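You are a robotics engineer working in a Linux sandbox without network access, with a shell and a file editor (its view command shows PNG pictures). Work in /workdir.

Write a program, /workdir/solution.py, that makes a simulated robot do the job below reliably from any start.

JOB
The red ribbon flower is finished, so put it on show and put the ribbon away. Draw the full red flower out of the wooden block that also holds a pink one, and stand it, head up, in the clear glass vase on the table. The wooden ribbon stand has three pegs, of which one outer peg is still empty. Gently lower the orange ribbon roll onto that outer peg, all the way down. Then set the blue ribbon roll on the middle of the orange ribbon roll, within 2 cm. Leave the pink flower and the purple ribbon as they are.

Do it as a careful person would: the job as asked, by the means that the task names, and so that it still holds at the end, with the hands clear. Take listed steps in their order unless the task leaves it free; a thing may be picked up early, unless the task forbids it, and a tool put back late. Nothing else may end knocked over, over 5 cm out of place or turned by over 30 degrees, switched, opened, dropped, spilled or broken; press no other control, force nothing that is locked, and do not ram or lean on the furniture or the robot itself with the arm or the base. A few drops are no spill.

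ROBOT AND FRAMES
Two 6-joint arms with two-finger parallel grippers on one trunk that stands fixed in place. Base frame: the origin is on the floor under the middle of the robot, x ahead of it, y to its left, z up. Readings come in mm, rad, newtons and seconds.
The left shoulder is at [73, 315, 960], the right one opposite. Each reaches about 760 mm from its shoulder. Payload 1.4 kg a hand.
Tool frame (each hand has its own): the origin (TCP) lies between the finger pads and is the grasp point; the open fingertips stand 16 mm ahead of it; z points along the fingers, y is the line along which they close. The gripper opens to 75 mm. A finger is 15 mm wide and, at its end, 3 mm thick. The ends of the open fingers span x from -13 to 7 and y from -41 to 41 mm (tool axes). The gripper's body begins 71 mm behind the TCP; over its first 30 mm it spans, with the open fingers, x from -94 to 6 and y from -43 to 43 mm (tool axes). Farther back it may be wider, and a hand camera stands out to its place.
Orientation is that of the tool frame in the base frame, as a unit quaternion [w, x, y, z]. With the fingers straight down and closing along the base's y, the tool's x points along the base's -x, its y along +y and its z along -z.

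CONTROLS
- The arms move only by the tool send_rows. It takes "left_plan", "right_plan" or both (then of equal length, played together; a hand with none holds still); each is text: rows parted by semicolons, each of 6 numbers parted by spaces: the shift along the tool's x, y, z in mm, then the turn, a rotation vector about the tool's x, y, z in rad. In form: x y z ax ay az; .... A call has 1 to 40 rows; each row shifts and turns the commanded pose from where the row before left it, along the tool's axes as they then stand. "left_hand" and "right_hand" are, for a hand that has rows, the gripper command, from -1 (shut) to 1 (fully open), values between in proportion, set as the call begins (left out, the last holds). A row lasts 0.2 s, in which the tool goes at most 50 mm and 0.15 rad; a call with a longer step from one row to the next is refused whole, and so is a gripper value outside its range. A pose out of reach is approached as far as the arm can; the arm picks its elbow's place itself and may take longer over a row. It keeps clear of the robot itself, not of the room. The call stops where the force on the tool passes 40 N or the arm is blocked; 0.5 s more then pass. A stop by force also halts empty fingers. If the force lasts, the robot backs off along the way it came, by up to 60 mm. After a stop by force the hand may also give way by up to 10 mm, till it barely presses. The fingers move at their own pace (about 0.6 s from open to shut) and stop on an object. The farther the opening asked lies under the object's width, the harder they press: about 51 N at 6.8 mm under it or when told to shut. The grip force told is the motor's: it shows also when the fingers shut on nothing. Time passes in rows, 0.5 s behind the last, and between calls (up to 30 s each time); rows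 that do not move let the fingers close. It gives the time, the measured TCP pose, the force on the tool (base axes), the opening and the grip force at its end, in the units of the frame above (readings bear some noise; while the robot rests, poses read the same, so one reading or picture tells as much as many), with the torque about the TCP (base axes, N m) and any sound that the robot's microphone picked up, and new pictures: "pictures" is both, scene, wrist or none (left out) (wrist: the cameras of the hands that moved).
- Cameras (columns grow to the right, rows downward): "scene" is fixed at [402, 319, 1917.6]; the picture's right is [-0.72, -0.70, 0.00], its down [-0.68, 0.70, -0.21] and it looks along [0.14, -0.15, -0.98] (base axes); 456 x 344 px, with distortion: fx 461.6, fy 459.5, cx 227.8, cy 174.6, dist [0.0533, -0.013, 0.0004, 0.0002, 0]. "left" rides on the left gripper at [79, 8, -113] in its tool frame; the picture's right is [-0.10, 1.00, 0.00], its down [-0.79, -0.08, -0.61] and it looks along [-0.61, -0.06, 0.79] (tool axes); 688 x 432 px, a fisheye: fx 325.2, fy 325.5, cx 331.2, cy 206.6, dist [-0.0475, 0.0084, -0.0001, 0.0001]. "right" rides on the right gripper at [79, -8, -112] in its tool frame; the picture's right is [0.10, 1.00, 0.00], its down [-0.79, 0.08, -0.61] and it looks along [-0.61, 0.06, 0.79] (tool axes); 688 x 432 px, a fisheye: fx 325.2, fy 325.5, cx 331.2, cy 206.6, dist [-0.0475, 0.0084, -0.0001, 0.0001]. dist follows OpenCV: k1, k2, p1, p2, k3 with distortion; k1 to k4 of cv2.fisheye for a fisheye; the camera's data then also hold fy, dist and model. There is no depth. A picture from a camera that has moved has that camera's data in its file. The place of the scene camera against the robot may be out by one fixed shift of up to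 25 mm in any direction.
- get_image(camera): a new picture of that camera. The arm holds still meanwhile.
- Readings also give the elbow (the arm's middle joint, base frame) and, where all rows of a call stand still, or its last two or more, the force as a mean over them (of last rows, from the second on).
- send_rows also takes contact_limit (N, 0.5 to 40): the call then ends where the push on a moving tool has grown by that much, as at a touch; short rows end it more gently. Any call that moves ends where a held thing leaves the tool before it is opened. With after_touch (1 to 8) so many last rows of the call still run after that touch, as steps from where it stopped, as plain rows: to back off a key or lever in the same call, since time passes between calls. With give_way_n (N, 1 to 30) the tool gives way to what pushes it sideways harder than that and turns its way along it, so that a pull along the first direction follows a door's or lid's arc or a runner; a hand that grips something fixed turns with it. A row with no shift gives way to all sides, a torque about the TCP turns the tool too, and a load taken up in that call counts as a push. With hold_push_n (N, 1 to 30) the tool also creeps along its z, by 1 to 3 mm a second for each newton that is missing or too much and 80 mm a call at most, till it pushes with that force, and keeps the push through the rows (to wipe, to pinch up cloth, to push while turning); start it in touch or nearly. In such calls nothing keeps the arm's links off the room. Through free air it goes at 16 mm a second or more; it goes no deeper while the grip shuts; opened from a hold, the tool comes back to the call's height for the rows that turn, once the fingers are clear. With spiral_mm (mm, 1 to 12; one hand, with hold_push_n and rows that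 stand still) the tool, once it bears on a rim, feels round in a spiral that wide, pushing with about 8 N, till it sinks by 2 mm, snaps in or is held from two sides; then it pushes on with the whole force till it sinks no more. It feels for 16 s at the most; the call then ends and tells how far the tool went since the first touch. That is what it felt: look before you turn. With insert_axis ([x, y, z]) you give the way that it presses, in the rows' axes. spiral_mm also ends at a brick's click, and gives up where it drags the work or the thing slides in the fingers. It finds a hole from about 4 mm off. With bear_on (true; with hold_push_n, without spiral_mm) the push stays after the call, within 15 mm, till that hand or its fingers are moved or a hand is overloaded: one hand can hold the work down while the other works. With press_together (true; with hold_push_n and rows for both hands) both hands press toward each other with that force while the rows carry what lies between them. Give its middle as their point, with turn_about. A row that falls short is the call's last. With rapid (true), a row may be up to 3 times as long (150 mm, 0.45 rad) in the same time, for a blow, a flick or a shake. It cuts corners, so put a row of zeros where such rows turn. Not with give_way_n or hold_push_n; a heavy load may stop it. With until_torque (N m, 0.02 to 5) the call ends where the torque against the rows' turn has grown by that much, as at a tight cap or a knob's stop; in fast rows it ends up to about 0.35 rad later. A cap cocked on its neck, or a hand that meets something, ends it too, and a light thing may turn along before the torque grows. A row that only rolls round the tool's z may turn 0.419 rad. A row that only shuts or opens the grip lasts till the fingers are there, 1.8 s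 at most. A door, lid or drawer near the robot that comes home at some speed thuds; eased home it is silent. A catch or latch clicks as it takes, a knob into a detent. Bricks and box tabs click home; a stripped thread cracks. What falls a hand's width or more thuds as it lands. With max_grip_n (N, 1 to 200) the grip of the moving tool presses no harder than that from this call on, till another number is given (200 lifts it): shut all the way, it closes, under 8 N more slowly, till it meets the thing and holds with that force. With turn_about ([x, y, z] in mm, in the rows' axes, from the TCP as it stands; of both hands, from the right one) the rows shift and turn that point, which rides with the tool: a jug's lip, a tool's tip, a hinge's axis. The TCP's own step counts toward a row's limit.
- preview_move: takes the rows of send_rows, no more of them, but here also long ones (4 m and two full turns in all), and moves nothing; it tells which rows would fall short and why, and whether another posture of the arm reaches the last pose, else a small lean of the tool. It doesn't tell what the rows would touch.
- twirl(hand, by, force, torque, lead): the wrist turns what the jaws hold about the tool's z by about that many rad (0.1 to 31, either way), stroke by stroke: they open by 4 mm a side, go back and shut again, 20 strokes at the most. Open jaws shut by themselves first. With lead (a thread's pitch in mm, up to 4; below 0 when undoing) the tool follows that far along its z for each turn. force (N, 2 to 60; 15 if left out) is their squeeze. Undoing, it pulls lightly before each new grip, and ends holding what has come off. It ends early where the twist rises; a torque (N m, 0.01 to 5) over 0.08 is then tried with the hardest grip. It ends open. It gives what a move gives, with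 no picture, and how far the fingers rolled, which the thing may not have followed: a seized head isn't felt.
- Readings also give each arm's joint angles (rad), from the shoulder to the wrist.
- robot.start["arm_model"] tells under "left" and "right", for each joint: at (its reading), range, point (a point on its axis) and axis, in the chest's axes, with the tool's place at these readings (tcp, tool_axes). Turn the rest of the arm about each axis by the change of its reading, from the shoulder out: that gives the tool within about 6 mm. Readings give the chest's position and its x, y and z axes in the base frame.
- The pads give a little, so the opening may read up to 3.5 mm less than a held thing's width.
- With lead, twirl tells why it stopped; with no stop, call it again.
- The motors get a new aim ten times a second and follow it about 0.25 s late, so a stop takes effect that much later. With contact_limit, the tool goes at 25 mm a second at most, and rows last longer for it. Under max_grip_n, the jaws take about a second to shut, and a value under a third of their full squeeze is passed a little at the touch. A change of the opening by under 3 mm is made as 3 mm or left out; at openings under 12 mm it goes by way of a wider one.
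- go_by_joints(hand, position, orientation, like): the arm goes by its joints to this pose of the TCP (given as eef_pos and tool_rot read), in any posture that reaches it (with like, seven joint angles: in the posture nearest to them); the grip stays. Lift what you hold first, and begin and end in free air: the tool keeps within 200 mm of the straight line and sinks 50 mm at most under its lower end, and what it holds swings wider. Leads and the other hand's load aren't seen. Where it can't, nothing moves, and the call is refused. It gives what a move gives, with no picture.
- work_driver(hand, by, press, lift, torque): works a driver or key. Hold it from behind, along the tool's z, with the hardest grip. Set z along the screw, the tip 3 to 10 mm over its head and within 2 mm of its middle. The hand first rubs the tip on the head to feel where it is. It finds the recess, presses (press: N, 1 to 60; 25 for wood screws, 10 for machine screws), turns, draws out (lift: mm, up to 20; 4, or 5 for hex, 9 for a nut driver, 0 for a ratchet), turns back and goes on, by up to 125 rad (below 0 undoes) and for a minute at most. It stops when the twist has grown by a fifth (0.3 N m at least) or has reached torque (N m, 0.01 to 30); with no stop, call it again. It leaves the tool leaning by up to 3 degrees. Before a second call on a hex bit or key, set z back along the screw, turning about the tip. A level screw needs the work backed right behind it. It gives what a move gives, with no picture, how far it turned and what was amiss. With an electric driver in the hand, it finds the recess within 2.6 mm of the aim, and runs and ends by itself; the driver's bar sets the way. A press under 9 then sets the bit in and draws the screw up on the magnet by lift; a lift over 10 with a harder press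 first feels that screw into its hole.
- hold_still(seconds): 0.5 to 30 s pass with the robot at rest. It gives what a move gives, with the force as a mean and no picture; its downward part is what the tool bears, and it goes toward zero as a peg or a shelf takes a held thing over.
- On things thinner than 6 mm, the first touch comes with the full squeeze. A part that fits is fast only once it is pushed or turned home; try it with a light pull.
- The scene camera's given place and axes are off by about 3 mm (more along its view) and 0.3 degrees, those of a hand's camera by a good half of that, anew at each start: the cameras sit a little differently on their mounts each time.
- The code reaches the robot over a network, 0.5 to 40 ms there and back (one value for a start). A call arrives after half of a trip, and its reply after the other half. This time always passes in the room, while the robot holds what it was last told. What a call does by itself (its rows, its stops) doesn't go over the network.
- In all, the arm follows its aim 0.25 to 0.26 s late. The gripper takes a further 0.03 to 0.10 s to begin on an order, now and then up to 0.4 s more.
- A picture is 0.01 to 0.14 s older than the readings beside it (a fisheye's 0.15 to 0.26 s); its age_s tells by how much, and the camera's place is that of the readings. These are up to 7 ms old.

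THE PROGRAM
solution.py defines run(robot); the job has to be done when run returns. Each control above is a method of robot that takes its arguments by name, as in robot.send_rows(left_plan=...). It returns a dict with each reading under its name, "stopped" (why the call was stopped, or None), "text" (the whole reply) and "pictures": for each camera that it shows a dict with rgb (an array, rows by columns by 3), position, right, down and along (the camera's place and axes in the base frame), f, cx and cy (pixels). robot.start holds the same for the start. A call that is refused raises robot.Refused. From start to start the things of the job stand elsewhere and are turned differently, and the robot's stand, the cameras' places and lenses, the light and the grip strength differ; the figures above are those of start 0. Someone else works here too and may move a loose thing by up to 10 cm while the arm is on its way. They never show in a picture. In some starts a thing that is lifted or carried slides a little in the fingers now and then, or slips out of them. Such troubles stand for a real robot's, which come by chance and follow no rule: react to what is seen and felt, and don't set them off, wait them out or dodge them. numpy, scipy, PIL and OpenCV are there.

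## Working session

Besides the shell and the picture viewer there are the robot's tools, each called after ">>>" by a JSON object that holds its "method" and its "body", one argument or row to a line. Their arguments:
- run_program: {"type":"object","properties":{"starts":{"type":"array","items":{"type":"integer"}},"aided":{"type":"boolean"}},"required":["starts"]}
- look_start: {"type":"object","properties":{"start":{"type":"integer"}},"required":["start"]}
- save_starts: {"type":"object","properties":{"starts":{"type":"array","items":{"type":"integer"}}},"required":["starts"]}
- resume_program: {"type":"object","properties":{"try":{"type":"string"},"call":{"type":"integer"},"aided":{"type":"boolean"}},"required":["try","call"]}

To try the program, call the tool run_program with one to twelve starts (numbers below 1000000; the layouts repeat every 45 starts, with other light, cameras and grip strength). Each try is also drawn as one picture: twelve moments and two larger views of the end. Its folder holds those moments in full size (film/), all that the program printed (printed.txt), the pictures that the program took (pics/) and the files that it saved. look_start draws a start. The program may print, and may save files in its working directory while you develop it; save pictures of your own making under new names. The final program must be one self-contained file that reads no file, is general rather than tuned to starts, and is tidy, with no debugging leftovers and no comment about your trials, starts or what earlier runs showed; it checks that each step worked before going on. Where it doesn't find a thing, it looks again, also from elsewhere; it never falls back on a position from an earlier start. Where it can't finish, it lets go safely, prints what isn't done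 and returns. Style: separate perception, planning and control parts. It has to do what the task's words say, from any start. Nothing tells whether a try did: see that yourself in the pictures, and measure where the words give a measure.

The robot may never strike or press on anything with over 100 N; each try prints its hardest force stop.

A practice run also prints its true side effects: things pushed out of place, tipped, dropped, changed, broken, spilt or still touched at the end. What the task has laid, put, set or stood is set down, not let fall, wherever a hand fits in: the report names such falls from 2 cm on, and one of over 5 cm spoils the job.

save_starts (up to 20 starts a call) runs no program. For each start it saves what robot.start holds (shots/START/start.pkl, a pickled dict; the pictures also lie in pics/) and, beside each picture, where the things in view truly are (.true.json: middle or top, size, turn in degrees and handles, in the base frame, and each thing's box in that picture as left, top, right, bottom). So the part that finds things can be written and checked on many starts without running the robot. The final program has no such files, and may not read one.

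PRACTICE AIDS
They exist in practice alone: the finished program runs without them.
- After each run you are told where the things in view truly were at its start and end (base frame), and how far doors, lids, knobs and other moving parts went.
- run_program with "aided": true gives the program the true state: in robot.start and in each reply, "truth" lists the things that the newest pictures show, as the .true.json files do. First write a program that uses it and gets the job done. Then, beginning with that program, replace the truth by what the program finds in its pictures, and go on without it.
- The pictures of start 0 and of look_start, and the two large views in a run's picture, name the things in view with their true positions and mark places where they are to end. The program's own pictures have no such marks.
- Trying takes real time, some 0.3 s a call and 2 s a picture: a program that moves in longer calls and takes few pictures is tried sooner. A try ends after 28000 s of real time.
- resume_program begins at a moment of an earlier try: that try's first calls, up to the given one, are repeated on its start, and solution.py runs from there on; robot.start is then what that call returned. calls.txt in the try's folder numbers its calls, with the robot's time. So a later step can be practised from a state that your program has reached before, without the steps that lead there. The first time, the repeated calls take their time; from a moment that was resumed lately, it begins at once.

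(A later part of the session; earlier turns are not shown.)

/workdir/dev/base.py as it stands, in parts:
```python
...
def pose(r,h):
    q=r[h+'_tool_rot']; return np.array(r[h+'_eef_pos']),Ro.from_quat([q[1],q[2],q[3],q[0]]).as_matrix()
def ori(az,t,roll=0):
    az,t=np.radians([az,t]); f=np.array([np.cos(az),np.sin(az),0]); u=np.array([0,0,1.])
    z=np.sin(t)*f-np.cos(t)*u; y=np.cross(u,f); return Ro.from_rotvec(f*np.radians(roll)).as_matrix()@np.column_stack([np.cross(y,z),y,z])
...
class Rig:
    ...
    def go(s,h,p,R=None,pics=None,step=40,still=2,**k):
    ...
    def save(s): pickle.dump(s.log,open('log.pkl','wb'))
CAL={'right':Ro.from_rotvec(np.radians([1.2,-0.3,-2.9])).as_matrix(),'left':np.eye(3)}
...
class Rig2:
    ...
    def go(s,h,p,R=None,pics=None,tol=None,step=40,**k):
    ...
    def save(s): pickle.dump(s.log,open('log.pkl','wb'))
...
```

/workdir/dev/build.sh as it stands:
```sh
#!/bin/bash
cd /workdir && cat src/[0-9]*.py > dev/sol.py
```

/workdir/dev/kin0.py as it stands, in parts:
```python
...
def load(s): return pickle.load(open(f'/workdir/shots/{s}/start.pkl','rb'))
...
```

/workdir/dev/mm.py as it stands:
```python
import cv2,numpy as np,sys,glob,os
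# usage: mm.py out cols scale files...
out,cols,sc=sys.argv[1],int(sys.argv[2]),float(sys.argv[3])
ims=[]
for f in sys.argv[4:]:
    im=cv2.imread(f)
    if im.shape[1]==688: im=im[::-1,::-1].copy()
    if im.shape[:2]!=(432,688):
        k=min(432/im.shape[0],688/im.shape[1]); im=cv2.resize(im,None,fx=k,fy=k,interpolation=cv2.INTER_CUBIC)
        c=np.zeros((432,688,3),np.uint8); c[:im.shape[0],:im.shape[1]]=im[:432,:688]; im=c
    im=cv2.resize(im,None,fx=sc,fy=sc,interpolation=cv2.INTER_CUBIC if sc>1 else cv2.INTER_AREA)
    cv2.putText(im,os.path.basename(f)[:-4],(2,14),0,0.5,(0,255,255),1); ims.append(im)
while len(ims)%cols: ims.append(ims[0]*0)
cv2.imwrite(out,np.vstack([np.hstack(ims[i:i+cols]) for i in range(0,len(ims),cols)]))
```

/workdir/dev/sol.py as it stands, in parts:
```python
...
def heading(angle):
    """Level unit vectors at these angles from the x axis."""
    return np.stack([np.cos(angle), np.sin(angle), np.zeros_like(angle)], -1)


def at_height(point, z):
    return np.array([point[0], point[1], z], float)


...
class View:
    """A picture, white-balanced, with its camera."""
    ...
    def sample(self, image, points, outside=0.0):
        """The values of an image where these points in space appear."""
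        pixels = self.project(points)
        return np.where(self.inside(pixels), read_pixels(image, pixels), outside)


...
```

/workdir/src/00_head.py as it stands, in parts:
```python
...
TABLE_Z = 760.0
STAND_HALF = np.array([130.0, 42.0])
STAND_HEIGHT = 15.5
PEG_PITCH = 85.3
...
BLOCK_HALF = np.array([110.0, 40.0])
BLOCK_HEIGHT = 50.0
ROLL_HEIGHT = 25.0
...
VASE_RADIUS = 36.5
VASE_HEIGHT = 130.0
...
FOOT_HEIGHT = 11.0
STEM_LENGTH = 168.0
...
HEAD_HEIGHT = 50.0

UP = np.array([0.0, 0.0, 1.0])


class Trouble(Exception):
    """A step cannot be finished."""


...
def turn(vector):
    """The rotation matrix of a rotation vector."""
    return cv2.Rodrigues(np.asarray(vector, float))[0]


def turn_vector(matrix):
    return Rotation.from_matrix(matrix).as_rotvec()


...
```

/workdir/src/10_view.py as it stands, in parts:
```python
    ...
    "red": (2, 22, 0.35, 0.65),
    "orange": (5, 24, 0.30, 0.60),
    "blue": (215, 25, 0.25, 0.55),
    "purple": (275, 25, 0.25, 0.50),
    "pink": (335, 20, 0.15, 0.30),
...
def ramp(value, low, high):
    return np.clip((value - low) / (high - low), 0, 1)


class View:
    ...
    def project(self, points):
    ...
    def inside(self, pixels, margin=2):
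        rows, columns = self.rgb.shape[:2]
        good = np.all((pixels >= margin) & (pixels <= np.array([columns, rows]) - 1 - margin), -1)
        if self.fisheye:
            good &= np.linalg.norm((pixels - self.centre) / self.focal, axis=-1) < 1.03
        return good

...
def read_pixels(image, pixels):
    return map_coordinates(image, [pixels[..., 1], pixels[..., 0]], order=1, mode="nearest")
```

View /workdir/view/a.png

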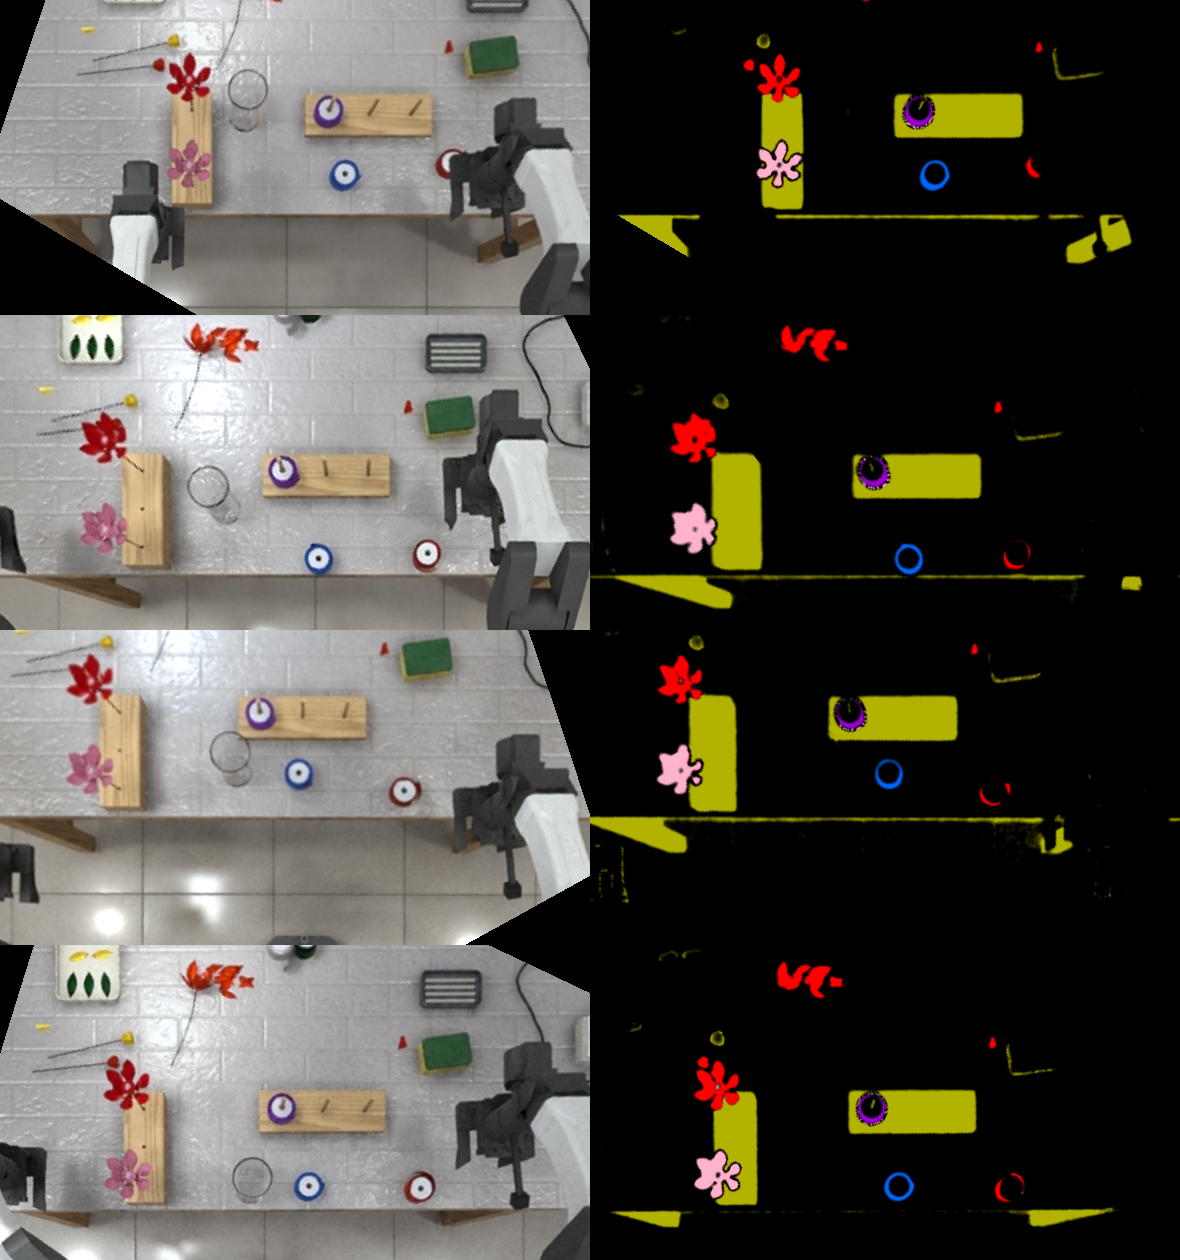

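```bash
cd /workdir && cat > solution.py <<'E'
import sys; sys.path.insert(0,'/workdir/dev')
from base import *
def run(robot):
    g=Rig2(robot); T=g.r['truth']; h='right'; b=np.array([60,-300,0.]); azo=lambda p:np.degrees(np.arctan2(*(p-b)[[1,0]]))
    g.go('left',[230,480,1020],ori(45,0))
    g.go(h,[230,-480,1020],ori(-45,0),pics='scene')
    T=g.r['truth']
    for size in (54,57):
        o=np.array([t['centre'] for t in T if t['name']=='ribbon roll' and t['size'][0]==size][0])
        g.go(h,o+[0,0,170],ori(azo(o),10))
        for t,daz,back,up in((-15,0,40,40),(0,0,30,50),(10,40,20,50),(10,-40,20,50),(30,0,20,50)):
            R=ori(azo(o)+daz,t); f=ori(azo(o)+daz,90)[:,2]
            g.go(h,o+[0,0,up]+f*back*(1 if t<5 else -1),R,'wrist')
        g.go(h,o+[0,0,170],ori(azo(o),10))
    g.save()
E
```

```text
(no output)
```

>>> {"method": "run_program", "body": {
  "starts": [11,16],
  "aided": true
}}

```text
start 11: the program ran to its end; ended at 35 s after 16 calls; force stops 0; side effects: none; picture: runs/013_start11/film.png
truly, at the start (base frame, mm): finished flower middle [521.0, 330.0, 868.0], turned -90.0 degrees; glass vase middle [465.0, 178.0, 825.0], turned 41.0 degrees; ribbon roll middle [369.0, -235.0, 772.0], turned 64.0 degrees; third ribbon stand peg top [530.0, -115.0, 776.0], turned -90.0 degrees; ribbon roll middle [358.0, -15.0, 772.0], turned -40.0 degrees; ribbon end middle [346.0, -225.0, 773.0], its own corners [[374.0, -207.0, 760.0], [342.0, -257.0, 760.0], [341.0, -257.0, 785.0], [374.0, -207.0, 785.0]], 15% lying open; glued petal middle [355.0, 356.0, 954.0], its own corners [[365.0, 353.0, 949.0], [358.0, 368.0, 962.0], [343.0, 361.0, 962.0], [350.0, 346.0, 949.0]], 84% lying open; glued petal middle [383.0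, 353.0, 955.0], its own corners [[386.0, 342.0, 951.0], [395.0, 355.0, 965.0], [382.0, 365.0, 964.0], [373.0, 352.0, 950.0]], 78% lying open; glued petal middle [366.0, 350.0, 966.0], its own corners [[374.0, 347.0, 959.0], [373.0, 353.0, 979.0], [357.0, 353.0, 978.0], [358.0, 346.0, 958.0]], 42% lying open; glued petal middle [339.0, 333.0, 954.0], its own corners [[346.0, 341.0, 949.0], [331.0, 343.0, 963.0], [329.0, 326.0, 962.0], [345.0, 324.0, 949.0]], 84% lying open; finished flower middle [371.0, 330.0, 868.0], turned -90.0 degrees; glued petal middle [346.0, 330.0, 965.0], its own corners [[350.0, 338.0, 958.0], [343.0, 338.0, 977.0], [343.0, 322.0, 977.0], [350.0, 322.0, 958.0]], 44% lying open; glued petal middle [386.0, 330.0, 967.0], its own corners [[383.0, 322.0, 959.0], [389.0, 322.0, 979.0], [388.0, 338.0, 979.0], [383.0, 338.0, 959.0]], 37% lying open; glued petal middle [395.0, 326.0, 956.0], its own corners [[387.0, 319.0, 950.0], [402.0, 317.0, 965.0], [404.0, 333.0, 966.0], [390.0, 335.0, 950.0]], 80% lying open; glued petal middle [351.0, 306.0, 954.0], its own corners [[348.0, 316.0, 948.0], [339.0, 304.0, 963.0], [353.0, 294.0, 963.0], [362.0, 308.0, 950.0]], 82% lying open; glued petal middle [365.0, 311.0, 966.0], its own corners [[357.0, 314.0, 958.0], [356.0, 308.0, 978.0], [372.0, 307.0, 979.0], [374.0, 313.0, 959.0]], 38% lying open
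truly, at the end (base frame, mm): finished flower middle [521.0, 330.0, 868.0], turned -90.0 degrees; glass vase middle [465.0, 178.0, 825.0], turned 41.0 degrees; ribbon roll middle [369.0, -235.0, 772.0], turned 64.0 degrees; third ribbon stand peg top [530.0, -115.0, 776.0], turned -90.0 degrees; ribbon roll middle [358.0, -15.0, 772.0], turned -40.0 degrees; ribbon end middle [386.0, -16.0, 773.0], its own corners [[380.0, -34.0, 760.0], [386.0, 3.0, 760.0], [386.0, 3.0, 785.0], [380.0, -34.0, 785.0]], 18% lying open; glued petal middle [355.0, 356.0, 954.0], its own corners [[365.0, 353.0, 949.0], [358.0, 368.0, 962.0], [343.0, 361.0, 962.0], [350.0, 346.0, 949.0]], 84% lying open; glued petal middle [339.0, 333.0, 954.0], its own corners [[346.0, 341.0, 949.0], [331.0, 343.0, 963.0], [329.0, 326.0, 962.0], [345.0, 324.0, 949.0]], 84% lying open; glued petal middle [366.0, 350.0, 966.0], its own corners [[374.0, 347.0, 959.0], [373.0, 353.0, 979.0], [357.0, 353.0, 978.0], [358.0, 346.0, 958.0]], 42% lying open; glued petal middle [346.0, 330.0, 965.0], its own corners [[350.0, 338.0, 958.0], [343.0, 338.0, 977.0], [343.0, 322.0, 977.0], [350.0, 322.0, 958.0]], 44% lying open; glued petal middle [383.0, 353.0, 955.0], its own corners [[386.0, 342.0, 951.0], [395.0, 355.0, 965.0], [382.0, 365.0, 964.0], [373.0, 352.0, 950.0]], 78% lying open; ribbon end middle [510.0, 35.0, 789.0], its own corners [[501.0, 51.0, 776.0], [524.0, 22.0, 776.0], [524.0, 23.0, 801.0], [501.0, 51.0, 801.0]], 17% lying open; glued petal middle [351.0, 306.0, 954.0], its own corners [[348.0, 316.0, 948.0], [339.0, 304.0, 963.0], [353.0, 294.0, 963.0], [362.0, 308.0, 950.0]], 82% lying open; glued petal middle [386.0, 330.0, 967.0], its own corners [[383.0, 322.0, 959.0], [389.0, 322.0, 979.0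], [388.0, 338.0, 979.0], [383.0, 338.0, 959.0]], 37% lying open; glued petal middle [365.0, 311.0, 966.0], its own corners [[357.0, 314.0, 958.0], [356.0, 308.0, 978.0], [372.0, 307.0, 979.0], [374.0, 313.0, 959.0]], 38% lying open; ribbon roll middle [530.0, 55.0, 788.0], turned -173.0 degrees

start 16: the program ran to its end; ended at 35 s after 16 calls; force stops 0; side effects: none; picture: runs/013_start16/film.png
truly, at the start (base frame, mm): finished flower middle [521.0, 330.0, 868.0], turned -90.0 degrees; glass vase middle [424.0, 230.0, 825.0], turned -84.0 degrees; ribbon roll middle [365.0, -233.0, 772.0], turned -7.0 degrees; third ribbon stand peg top [530.0, -115.0, 776.0], turned -90.0 degrees; ribbon roll middle [392.0, 32.0, 772.0], turned -17.0 degrees; ribbon end middle [367.0, -208.0, 773.0], its own corners [[393.0, -229.0, 760.0], [336.0, -214.0, 760.0], [336.0, -214.0, 785.0], [393.0, -229.0, 785.0]], 16% lying open; glued petal middle [355.0, 356.0, 954.0], its own corners [[365.0, 353.0, 949.0], [358.0, 368.0, 962.0], [343.0, 361.0, 962.0], [350.0, 346.0, 949.0]], 84% lying open; glued petal middle [383.0, 353.0, 955.0], its own corners [[386.0, 342.0, 951.0], [395.0, 355.0, 965.0], [382.0, 365.0, 964.0], [373.0, 352.0, 950.0]], 78% lying open; glued petal middle [366.0, 350.0, 966.0], its own corners [[374.0, 347.0, 959.0], [373.0, 353.0, 979.0], [357.0, 353.0, 978.0], [358.0, 346.0, 958.0]], 42% lying open; glued petal middle [339.0, 333.0, 954.0], its own corners [[346.0, 341.0, 949.0], [331.0, 343.0, 963.0], [329.0, 326.0, 962.0], [345.0, 324.0, 949.0]], 84% lying open; finished flower middle [371.0, 330.0, 868.0], turned -90.0 degrees; glued petal middle [346.0, 330.0, 965.0], its own corners [[350.0, 338.0, 958.0], [343.0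, 338.0, 977.0], [343.0, 322.0, 977.0], [350.0, 322.0, 958.0]], 44% lying open; glued petal middle [386.0, 330.0, 967.0], its own corners [[383.0, 322.0, 959.0], [389.0, 322.0, 979.0], [388.0, 338.0, 979.0], [383.0, 338.0, 959.0]], 37% lying open; glued petal middle [395.0, 326.0, 956.0], its own corners [[387.0, 319.0, 950.0], [402.0, 317.0, 965.0], [404.0, 333.0, 966.0], [390.0, 335.0, 950.0]], 80% lying open; glued petal middle [351.0, 306.0, 954.0], its own corners [[348.0, 316.0, 948.0], [339.0, 304.0, 963.0], [353.0, 294.0, 963.0], [362.0, 308.0, 950.0]], 82% lying open; glued petal middle [365.0, 311.0, 966.0], its own corners [[357.0, 314.0, 958.0], [356.0, 308.0, 978.0], [372.0, 307.0, 979.0], [374.0, 313.0, 959.0]], 38% lying open
truly, at the end (base frame, mm): finished flower middle [521.0, 330.0, 868.0], turned -90.0 degrees; glass vase middle [424.0, 230.0, 825.0], turned -84.0 degrees; ribbon roll middle [365.0, -233.0, 772.0], turned -7.0 degrees; third ribbon stand peg top [530.0, -115.0, 776.0], turned -90.0 degrees; ribbon roll middle [392.0, 32.0, 772.0], turned -17.0 degrees; ribbon end middle [418.0, 42.0, 773.0], its own corners [[420.0, 23.0, 760.0], [411.0, 59.0, 760.0], [411.0, 59.0, 785.0], [420.0, 23.0, 785.0]], 15% lying open; glued petal middle [355.0, 356.0, 954.0], its own corners [[365.0, 353.0, 949.0], [358.0, 368.0, 962.0], [343.0, 361.0, 962.0], [350.0, 346.0, 949.0]], 84% lying open; glued petal middle [339.0, 333.0, 954.0], its own corners [[346.0, 341.0, 949.0], [331.0, 343.0, 963.0], [329.0, 326.0, 962.0], [345.0, 324.0, 949.0]], 84% lying open; glued petal middle [366.0, 350.0, 966.0], its own corners [[374.0, 347.0, 959.0], [373.0, 353.0, 979.0], [357.0, 353.0, 978.0], [358.0, 346.0, 958.0]], 42% lying open; glued petal middle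 [346.0, 330.0, 965.0], its own corners [[350.0, 338.0, 958.0], [343.0, 338.0, 977.0], [343.0, 322.0, 977.0], [350.0, 322.0, 958.0]], 44% lying open; ribbon end middle [510.0, 35.0, 789.0], its own corners [[501.0, 51.0, 776.0], [524.0, 22.0, 776.0], [524.0, 23.0, 801.0], [501.0, 51.0, 801.0]], 17% lying open; glued petal middle [383.0, 353.0, 955.0], its own corners [[386.0, 342.0, 951.0], [395.0, 355.0, 965.0], [382.0, 365.0, 964.0], [373.0, 352.0, 950.0]], 78% lying open; ribbon roll middle [530.0, 55.0, 788.0], turned -173.0 degrees; glued petal middle [351.0, 306.0, 954.0], its own corners [[348.0, 316.0, 948.0], [339.0, 304.0, 963.0], [353.0, 294.0, 963.0], [362.0, 308.0, 950.0]], 82% lying open; glued petal middle [386.0, 330.0, 967.0], its own corners [[383.0, 322.0, 959.0], [389.0, 322.0, 979.0], [388.0, 338.0, 979.0], [383.0, 338.0, 959.0]], 37% lying open; glued petal middle [365.0, 311.0, 966.0], its own corners [[357.0, 314.0, 958.0], [356.0, 308.0, 978.0], [372.0, 307.0, 979.0], [374.0, 313.0, 959.0]], 38% lying open
```

```bash
cd /workdir && cat > dev/o2.py <<'E'
from sol import *
import pickle,json,sys
from base import pose,CAL
ims=[]
for run in('013_start11','013_start16'):
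  L=pickle.load(open(f'runs/{run}/log.pkl','rb'));T=L[2]['truth'];k=0
  for r in L[3:]:
    if 'right' not in r['pictures']: continue
    size=54 if k<5 else 57;k+=1
    if k%5 not in(1,2): continue
    t=[t for t in T if t['name']=='ribbon roll' and t['size'][0]==size][0]
    v=View(r['pictures']['right']);p,R=pose(r,'right');D=R@CAL['right']@R.T;v.axes=D@v.axes;v.origin=p+D@(v.origin-p)
    a=np.radians(t['yaw']);X,Y=np.meshgrid(np.arange(42,-42,-.25),np.arange(42,-42,-.25),indexing='ij')
    P=at_height(t['centre'],785)+X[...,None]*heading(a)+Y[...,None]*heading(a+np.pi/2)
    ims.append(np.stack([v.sample(v.rgb[...,c],P) for c in(2,1,0)],-1))
cv2.imwrite('view/a.png',np.clip(np.vstack([np.hstack([ims[i] for i in j]) for j in((0,1,4,5),(2,3,6,7))])*255,0,255).astype(np.uint8))
E
python3 dev/o2.py; python3 dev/mm.py view/b.png 2 1 runs/013_start11/pics/*_scene.png
```

```text
(no output)
```

View /workdir/view/a.png

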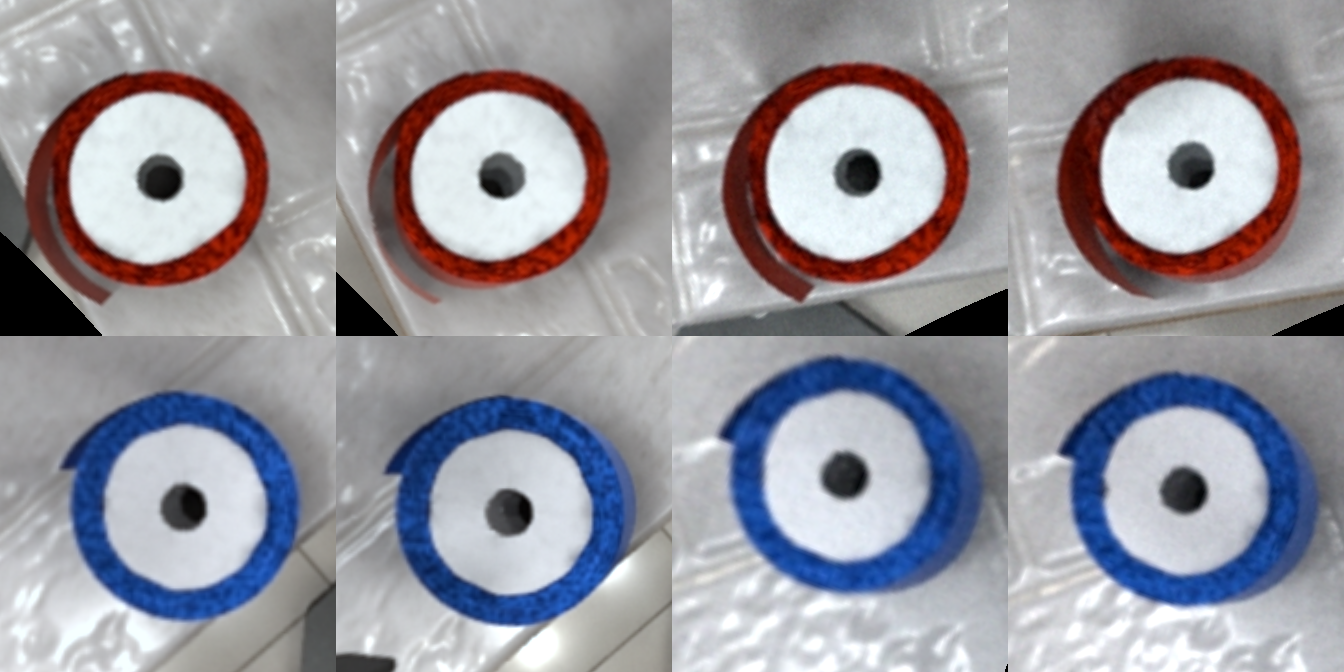

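View /workdir/view/b.png

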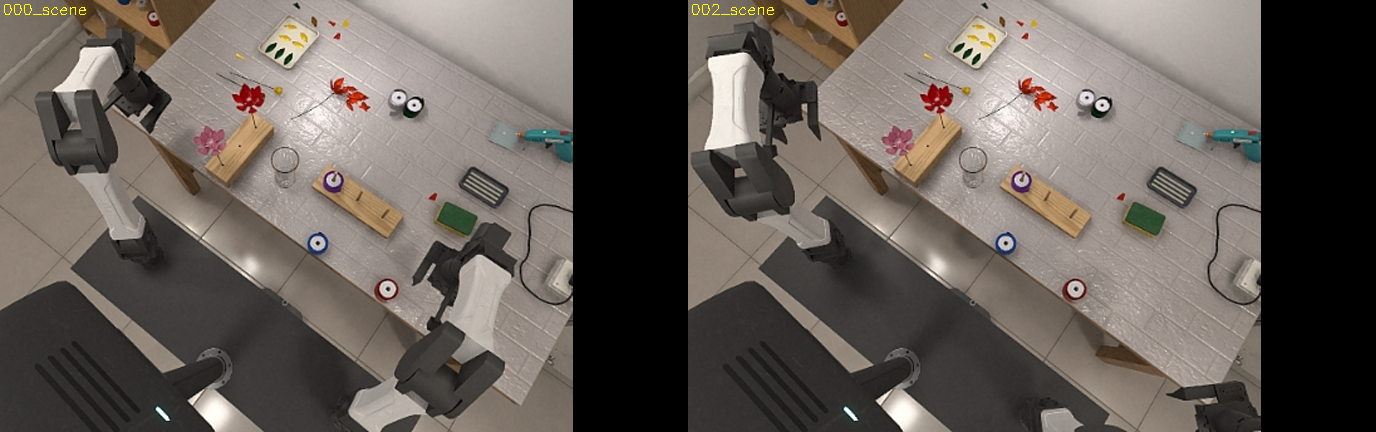

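```bash
cd /workdir && cat > src/12_search.py <<'E'
# ----------------------------------------------------------------------------
# Perception: finding things on level planes
# ----------------------------------------------------------------------------

WORKSPACE = (np.array([560.0, 40.0]), np.array([340.0, 620.0]))
CELL = 2.0


class Plane:
    """A level patch at some height, onto which a view's images are laid."""

    def __init__(self, view, height, near=None, span=None):
        middle, half = WORKSPACE if near is None else (near[:2], (span, span))
        x, y = (np.arange(m - h, m + h, CELL) for m, h in zip(middle, half))
        self.points = np.stack([*np.meshgrid(x, y, indexing="ij"), np.full((len(x), len(y)), TABLE_Z + height)], -1)
        self.pixels = view.project(self.points)
        self.seen = view.inside(self.pixels).astype(np.float32)

    def lay(self, image):
        return read_pixels(image, self.pixels) * self.seen

    def within(self, point, distance):
        return np.hypot(*(self.points[..., :2] - point[:2]).transpose(2, 0, 1)) < distance

    def best(self, score):
        """The point of the highest score, on the table, and that score."""
        cell = np.unravel_index(np.argmax(score), score.shape)
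        return at_height(self.points[cell], TABLE_Z), float(score[cell])


def stencil_grid(reach):
    steps = np.arange(-int(reach / CELL) - 1, int(reach / CELL) + 2) * CELL
    return np.meshgrid(steps, steps, indexing="ij")


def mean_under(image, stencil):
    return cv2.filter2D(image, -1, (stencil / stencil.sum()).astype(np.float32), borderType=cv2.BORDER_CONSTANT)


def ring_mean(image, inner, outer):
    radius = np.hypot(*stencil_grid(outer))
    return mean_under(image, (radius >= inner) & (radius <= outer))


def find_roll(view, name, height=ROLL_HEIGHT, near=None, span=None):
    """Where a ring of this colour lies round a white core, or None."""
    plane = Plane(view, height, near, span)
    colour, white = plane.lay(view.colour(name)), plane.lay(view.colour("white"))
    ring = np.minimum(ring_mean(colour, 21, 28), 0.6) / 0.6
    core = ring_mean(white, 8, 17) * (1 - ring_mean(colour, 0, 17))
    at, score = plane.best(ring * core ** 2 * (1 - ring_mean(colour, 40, 48)))
    return at if score > 0.25 else None


def find_head(view, name, near=None, span=None):
    """The place on the table under a flower's head of this colour, or None."""
    plane = Plane(view, FOOT_HEIGHT + STEM_LENGTH + HEAD_HEIGHT / 2, near, span)
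    colour = plane.lay(view.colour(name))
    at, score = plane.best(ring_mean(colour, 8, 38) - 0.5 * ring_mean(colour, 50, 62))
    return at if score > 0.3 else None


def find_board(view, image, half, height, near, span, angles=np.radians(np.arange(0, 180, 4))):
    """The pose of the rectangle, with its middle within span of near, that the image fills best, or None."""
    plane = Plane(view, height, near, span + half[0] + 30)
    filled, allowed = plane.lay(image), plane.within(near, span)
    empty = plane.seen - filled
    x, y = stencil_grid(np.hypot(*half) + 20)
    found = []
    for angle in angles:
        along, across = x * np.cos(angle) + y * np.sin(angle), y * np.cos(angle) - x * np.sin(angle)
        beyond = np.maximum(np.abs(along) - half[0], np.abs(across) - half[1])
        score = mean_under(filled - 0.3 * empty, beyond < 0) - 0.5 * mean_under(filled, (beyond > 0) & (beyond < 18))
        found.append((*plane.best(np.where(allowed, score, -1)), angle))
    at, score, angle = max(found, key=lambda each: each[1])
    return Pose(at, turn(UP * angle)) if score > 0.25 else None


def find_vase(view, near=None, span=None):
    """Where the thin dark ring of the vase's rim shows, or None."""
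    plane = Plane(view, VASE_HEIGHT, near, span)
    cell_pixels = np.median(np.linalg.norm(np.diff(plane.pixels, axis=0), axis=-1)[plane.seen[1:] > 0])
    grey = plane.lay(cv2.GaussianBlur(view.grey, (0, 0), max(0.5 * cell_pixels, 0.3)))
    plain = plane.lay(view.colour("white"))

    def shifted(image, offset):
        move = np.float32([[1, 0, -offset[1] / CELL], [0, 1, -offset[0] / CELL]])
        return cv2.warpAffine(image, move, image.shape[::-1])

    score, ways = 0, heading(np.linspace(0, 2 * np.pi, 32, endpoint=False))
    for way in ways:
        beside = np.minimum(shifted(grey, way * (VASE_RADIUS - 5)), shifted(grey, way * (VASE_RADIUS + 5)))
        darker = 1 - shifted(grey, way * VASE_RADIUS) / np.maximum(beside, 0.1)
        score = score + ramp(darker, 0, 0.15) * shifted(plain, way * (VASE_RADIUS - 6))
    at, score = plane.best(score / len(ways))
    return at if score > 0.45 else None


def find_stand(view, purple):
    """The stand under the purple roll; its x axis points from the free outer peg to that roll."""
    roll = view.project(purple + UP * (STAND_HEIGHT + ROLL_HEIGHT / 2))
    rim = view.project(purple + UP * (STAND_HEIGHT + ROLL_HEIGHT / 2) + view.axes[:, 0] * 32)
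    wood = cv2.circle(view.colour("wood").copy(), np.int32(roll), int(np.linalg.norm(rim - roll)), 1, -1)
    stand = find_board(view, wood, STAND_HALF, STAND_HEIGHT, purple, PEG_PITCH + 20)
    if stand is not None and stand.axes[:, 0] @ (purple - stand.at) < 0:
        stand = Pose(stand.at, turn(UP * np.pi) @ stand.axes)
    return stand


def survey(view):
    """All things of the job as the scene camera shows them; those not seen are left out."""
    found = {name: find_roll(view, name) for name in ("orange", "blue")}
    found["vase"], found["pink"] = find_vase(view), find_head(view, "pink")
    found["purple"] = find_roll(view, "purple", STAND_HEIGHT + ROLL_HEIGHT)
    if found["purple"] is not None:
        found["stand"] = find_stand(view, found["purple"])
    if found["pink"] is not None:
        heads = cv2.dilate(np.maximum(view.colour("pink"), view.colour("red")), np.ones((3, 3)))
        wood = np.maximum(view.colour("wood"), 0.3 * heads)
        found["block"] = block = find_board(view, wood, BLOCK_HALF, BLOCK_HEIGHT, found["pink"], BLOCK_HALF[0])
        if block is not None:
            found["red"] = find_head(view, "red", 2 * block.at - found["pink"], 130)
    return {name: place for name, place in found.items() if place is not None}


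E
python3 - <<'E'
import re
s=open('/workdir/src/00_head.py').read()
s=s.replace('''class Trouble(''','''Pose = namedtuple("Pose", "at axes")


class Trouble(''').replace('UP = np.array([0.0, 0.0, 1.0])\n\n\nPose','UP = np.array([0.0, 0.0, 1.0])\n\nPose')
open('/workdir/src/00_head.py','w').write(s)
s=open('/workdir/src/10_view.py').read()
s=s.replace('"orange": (5, 24, 0.30, 0.60)','"orange": (3, 24, 0.20, 0.45)').replace('"blue": (215, 25, 0.25, 0.55)','"blue": (215, 25, 0.20, 0.45)').replace('"purple": (275, 25, 0.25, 0.50)','"purple": (280, 32, 0.20, 0.45)')
open('/workdir/src/10_view.py','w').write(s)
E
dev/build.sh
cat > dev/truth.py <<'E'
import json,numpy as np
def layout(s):
    T=json.load(open(f'/workdir/shots/{s}/pics/000_scene.true.json'))['things'];o={}
    for t in T:
        if t['name']=='ribbon roll' and t['centre'][2]<780: o['orange' if t['size'][0]==54 else 'blue']=np.r_[t['centre'][:2],760.]
        if 'vase' in t['name']: o['vase']=np.r_[t['centre'][:2],760.]
        if 'peg' in t['name']: p=np.r_[t['top'][:2],760.]
    o.update(stand=p+[0,85,0],purple=p+[0,170,0],red=p+[-9,445,0],pink=p+[-159,445,0],block=p+[-80,445,0]);return o
E
cat > dev/t_scene.py <<'E'
import sol,time,pickle,sys
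from sol import *
from truth import layout
sc=[];old=Plane.best
def best(s,x):
    r=old(s,x);sc.append(r[1]);return r
Plane.best=best
for s in range(60):
    v=View(pickle.load(open(f'shots/{s}/start.pkl','rb'))['pictures']['scene']);sc.clear();t0=time.time();F=survey(v);T=layout(s)
    E={k:((F[k].at if k in('stand','block') else F[k])-T[k])[:2] for k in F};m=np.median(list(E.values()),0)
    print(s,'sh',m.round(),' '.join('%s%s'%(k[:2],'%3.0f'%np.linalg.norm(E[k]-m) if k in E else '---') for k in T),'|',np.round(sc[:5],2),np.round(sc[-1],2),[int(np.degrees(turn_vector(F[k].axes)[2])) for k in('stand','block') if k in F],'%.1f'%(time.time()-t0))
E
python3 dev/t_scene.py
```

```text
0 sh [3. 4.] va  1 or  7 bl  2 st  3 pu  1 re  9 pi  5 bl  8 | [1.   1.   0.9  0.62 0.98] 0.66 [92, 0] 5.9
1 sh [-4. -8.] va  2 or703 bl  3 st  2 pu  0 re  6 pi  3 bl 12 | [0.45 0.99 0.71 0.62 0.63] 0.64 [92, 0] 5.5
2 sh [-4. -1.] va  4 or  3 bl  0 st  4 pu  0 re--- pi--- bl--- | [1.   1.   0.91 0.3  0.99] 0.05 [92] 3.4
3 sh [-6.  9.] va  2 or607 bl  4 st  4 pu  3 re  6 pi  1 bl  7 | [0.52 0.99 0.78 0.52 0.98] 0.57 [92, 0] 5.4
4 sh [  2. -14.] va  3 or  9 bl  6 st  3 pu  2 re  4 pi  2 bl 12 | [1.   0.98 0.6  0.64 1.  ] 0.67 [87, 0] 5.4
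5 sh [-14.  10.] va  3 or  8 bl  5 st  5 pu  3 re  5 pi  2 bl  7 | [0.88 1.   0.76 0.53 0.98] 0.58 [92, 0] 6.4
6 sh [ 4. -9.] va  2 or  9 bl  3 st  4 pu  2 re  9 pi  5 bl 13 | [0.65 0.99 0.56 0.62 1.  ] 0.65 [92, 0] 6.9
7 sh [-8.  9.] va  2 or  7 bl  3 st  4 pu  2 re  6 pi  3 bl 11 | [1.   1.   0.88 0.66 0.98] 0.66 [87, 0] 6.2
8 sh [-6. 11.] va  3 or  8 bl  3 st  4 pu  2 re  9 pi  7 bl 13 | [1.   1.   0.61 0.68 1.  ] 0.67 [92, 0] 5.7
9 sh [-8.  4.] va  3 or  8 bl  3 st  3 pu  2 re  9 pi  4 bl  5 | [1.   0.99 0.72 0.6  0.98] 0.64 [92, 0] 5.8
10 sh [-2.  3.] va  1 or  4 bl  3 st  0 pu  0 re  7 pi  7 bl 11 | [0.59 0.99 0.67 0.7  1.  ] 0.58 [87, 0] 5.9
11 sh [ 2. -2.] va  3 or  3 bl  4 st  1 pu  2 re  4 pi  1 bl 14 | [1.   0.99 0.92 0.78 0.99] 0.76 [92, 0] 5.7
12 sh [-12.  -6.] va  1 or  7 bl  5 st  2 pu  1 re  6 pi  2 bl 16 | [0.64 1.   0.8  0.74 0.93] 0.63 [92, 0] 7.0
13 sh [-8.  2.] va  1 or  4 bl  3 st  3 pu  1 re  8 pi  5 bl 10 | [0.92 1.   0.63 0.65 1.  ] 0.68 [92, 0] 7.7
14 sh [-3. -1.] va  3 or  7 bl  5 st  3 pu  2 re  6 pi  3 bl 17 | [0.78 0.99 0.79 0.72 1.  ] 0.68 [87, 0] 7.8
15 sh [-11.   9.] va  2 or  7 bl  3 st  4 pu  2 re  5 pi  2 bl 11 | [0.99 1.   0.85 0.69 0.99] 0.64 [92, 0] 7.9
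16 sh [-14. -12.] va  2 or  7 bl  2 st  1 pu  1 re  6 pi  3 bl 14 | [0.94 0.99 0.79 0.71 1.  ] 0.67 [87, 0] 7.7
17 sh [-6.  8.] va  1 or  8 bl  4 st  3 pu  2 re  7 pi  2 bl  6 | [1.   0.99 0.73 0.6  0.98] 0.64 [92, 0] 7.6
18 sh [-16.  -6.] va  4 or  4 bl  4 st  3 pu  2 re  7 pi  4 bl 16 | [1.   1.   0.78 0.75 1.  ] 0.68 [92, 0] 6.5
19 sh [-6.  8.] va  1 or  3 bl  4 st  4 pu  4 re  3 pi  1 bl  6 | [1.   1.   0.91 0.61 0.96] 0.65 [92, 0] 5.5
20 sh [3. 4.] va  1 or587 bl  3 st  1 pu  1 re  4 pi  4 bl 10 | [0.51 1.   0.88 0.68 0.96] 0.69 [92, 0] 5.3
21 sh [-6.  3.] va  2 or  6 bl  5 st  2 pu  4 re  7 pi  4 bl  3 | [1.   1.   0.63 0.74 0.98] 0.71 [92, 0] 5.3
22 sh [ 7. -3.] va  1 or  7 bl  5 st  1 pu  3 re  7 pi  5 bl 11 | [1.   1.   0.81 0.65 0.99] 0.67 [92, 0] 5.7
23 sh [0. 0.] va  2 or  8 bl  3 st  4 pu  2 re  6 pi  3 bl  6 | [0.96 0.99 1.   0.6  0.97] 0.63 [92, 0] 5.9
24 sh [-0. -6.] va  4 or  4 bl  4 st  1 pu  2 re  4 pi  1 bl  5 | [0.66 0.99 0.8  0.53 0.92] 0.6 [92, 0] 5.6
25 sh [-6. -2.] va  2 or  5 bl  6 st  3 pu  0 re  7 pi  4 bl  4 | [0.6  0.99 0.69 0.77 0.96] 0.66 [92, 0] 5.4
26 sh [-2. -5.] va  3 or  3 bl  5 st  1 pu  1 re  3 pi  1 bl 11 | [0.87 0.99 0.78 0.65 0.94] 0.64 [92, 0] 5.7
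27 sh [-8. 16.] va  5 or  8 bl  4 st  6 pu  0 re  8 pi  1 bl 12 | [1.   0.99 0.79 0.32 0.97] 0.64 [87, 4] 5.5
28 sh [14. -9.] va  1 or  7 bl  4 st  2 pu  2 re  6 pi  3 bl 14 | [0.83 1.   0.7  0.67 1.  ] 0.68 [87, 0] 5.4
29 sh [-20.  -6.] va  2 or  6 bl  5 st  4 pu  3 re  6 pi  3 bl 10 | [1.   1.   0.67 0.58 0.96] 0.6 [92, 0] 7.8
30 sh [-10. -12.] va  2 or  8 bl  3 st  1 pu  2 re  5 pi  3 bl 14 | [1.   1.   0.98 0.77 0.96] 0.73 [92, 0] 7.5
31 sh [-14.   6.] va  2 or  8 bl  7 st  6 pu  2 re  6 pi  2 bl 14 | [0.61 0.99 0.69 0.73 0.94] 0.71 [92, 0] 7.7
32 sh [-6. -6.] va  3 or  3 bl  3 st  1 pu  2 re  4 pi  1 bl 13 | [0.92 0.99 0.97 0.83 1.  ] 0.72 [87, 0] 7.6
33 sh [-13.   7.] va  3 or  7 bl  4 st  1 pu  2 re  5 pi  3 bl 11 | [1.   0.99 0.78 0.72 1.  ] 0.65 [87, 0] 5.9
34 sh [-8. 10.] va  1 or  6 bl  5 st  3 pu  0 re  4 pi  1 bl 14 | [1.   0.99 0.75 0.72 0.96] 0.72 [92, 0] 5.7
35 sh [-0. -7.] va  3 or  4 bl  2 st  1 pu  2 re  7 pi 16 bl 10 | [1.   1.   0.95 0.7  0.99] 0.63 [92, 0] 5.8
36 sh [-11.   8.] va  1 or  8 bl  4 st  3 pu  1 re  8 pi  5 bl 16 | [0.75 0.99 0.62 0.68 1.  ] 0.66 [92, 0] 5.7
37 sh [-18.   4.] va  2 or  8 bl  3 st  3 pu  2 re  8 pi  3 bl 10 | [0.94 1.   0.61 0.64 1.  ] 0.63 [92, 0] 5.7
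38 sh [ -3. -12.] va  1 or  3 bl  3 st  2 pu  1 re  5 pi  3 bl  9 | [1.   1.   0.7  0.65 0.98] 0.63 [92, 0] 5.6
39 sh [5. 6.] va  1 or  1 bl  3 st  1 pu  2 re  4 pi  3 bl 14 | [0.82 1.   0.92 0.75 1.  ] 0.66 [92, 0] 5.7
40 sh [-16.  -0.] va  3 or  5 bl  4 st  3 pu  2 re  6 pi  2 bl 16 | [0.71 1.   0.68 0.76 0.92] 0.69 [92, 0] 5.7
41 sh [-5.  6.] va  2 or  9 bl  4 st  3 pu  2 re  9 pi  4 bl  8 | [0.98 0.99 0.88 0.62 1.  ] 0.66 [92, 0] 7.5
42 sh [-5.  1.] va  1 or  8 bl  4 st  2 pu  2 re  5 pi  3 bl 11 | [1.   0.99 0.86 0.76 0.98] 0.71 [92, 0] 7.4
43 sh [-5.  2.] va  2 or467 bl  2 st  1 pu  1 re  5 pi  4 bl 14 | [0.51 1.   0.78 0.64 1.  ] 0.64 [87, 0] 6.7
44 sh [-9.  3.] va  1 or  8 bl  2 st  2 pu  1 re  7 pi  5 bl 10 | [0.93 0.99 0.58 0.64 0.99] 0.65 [92, 0] 5.8
45 sh [ -5. -12.] va  1 or  6 bl  3 st  1 pu  1 re  5 pi  4 bl 12 | [0.87 1.   0.75 0.61 1.  ] 0.64 [92, 0] 5.6
46 sh [ 8. -8.] va  1 or  6 bl  3 st  1 pu  3 re  7 pi  3 bl 16 | [0.89 0.99 0.75 0.73 1.  ] 0.64 [92, 0] 6.4
47 sh [-13.  -3.] va  2 or  3 bl  1 st  2 pu  3 re--- pi--- bl--- | [0.78 0.99 0.78 0.24 0.74] 0.05 [92] 3.9
48 sh [  3. -12.] va  3 or  6 bl  4 st  5 pu  3 re  7 pi  4 bl 12 | [1.   1.   0.68 0.71 1.  ] 0.63 [92, 0] 6.2
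49 sh [-5.  9.] va  2 or  7 bl  5 st  2 pu  4 re  6 pi  2 bl 17 | [0.93 1.   0.93 0.76 0.99] 0.74 [92, 0] 5.3
50 sh [-7.  5.] va  2 or  7 bl  5 st  6 pu  1 re  5 pi  1 bl  3 | [0.85 1.   1.   0.54 0.99] 0.58 [92, 0] 5.5
51 sh [-10.   1.] va  2 or  7 bl  3 st  2 pu  0 re  4 pi  1 bl 15 | [0.49 1.   0.69 0.7  0.87] 0.61 [92, 0] 5.6
52 sh [-12.   0.] va  1 or  8 bl  5 st  3 pu  3 re  6 pi  2 bl 10 | [1.   1.   0.89 0.65 0.98] 0.65 [92, 0] 5.6
53 sh [-11.  -2.] va  1 or 11 bl  3 st  3 pu  2 re  6 pi  3 bl 12 | [0.83 1.   0.58 0.65 1.  ] 0.63 [87, 0] 5.5
54 sh [-12.   4.] va  4 or 10 bl  5 st  2 pu  1 re  6 pi  3 bl 15 | [0.71 1.   0.89 0.7  0.98] 0.67 [92, 0] 5.5
55 sh [  4. -18.] va  2 or  6 bl  2 st  2 pu  1 re  7 pi  6 bl 11 | [0.77 0.99 0.69 0.65 1.  ] 0.68 [92, 0] 7.5
56 sh [-10.   2.] va  1 or653 bl  2 st  2 pu  1 re  4 pi  2 bl 14 | [0.46 0.99 0.61 0.77 0.57] 0.61 [87, 0] 7.4
57 sh [-4.  3.] va  2 or  6 bl  5 st  3 pu  2 re  6 pi  3 bl 11 | [0.8  1.   0.66 0.73 0.99] 0.65 [92, 0] 5.5
58 sh [-2. -6.] va  2 or  2 bl  4 st  3 pu  2 re  8 pi  4 bl 12 | [1.   1.   0.63 0.64 0.99] 0.64 [87, 0] 5.9
59 sh [ 4. -5.] va  2 or  7 bl  2 st  4 pu  2 re  7 pi  5 bl 13 | [1.   1.   0.59 0.65 1.  ] 0.69 [92, 0] 4.9
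```

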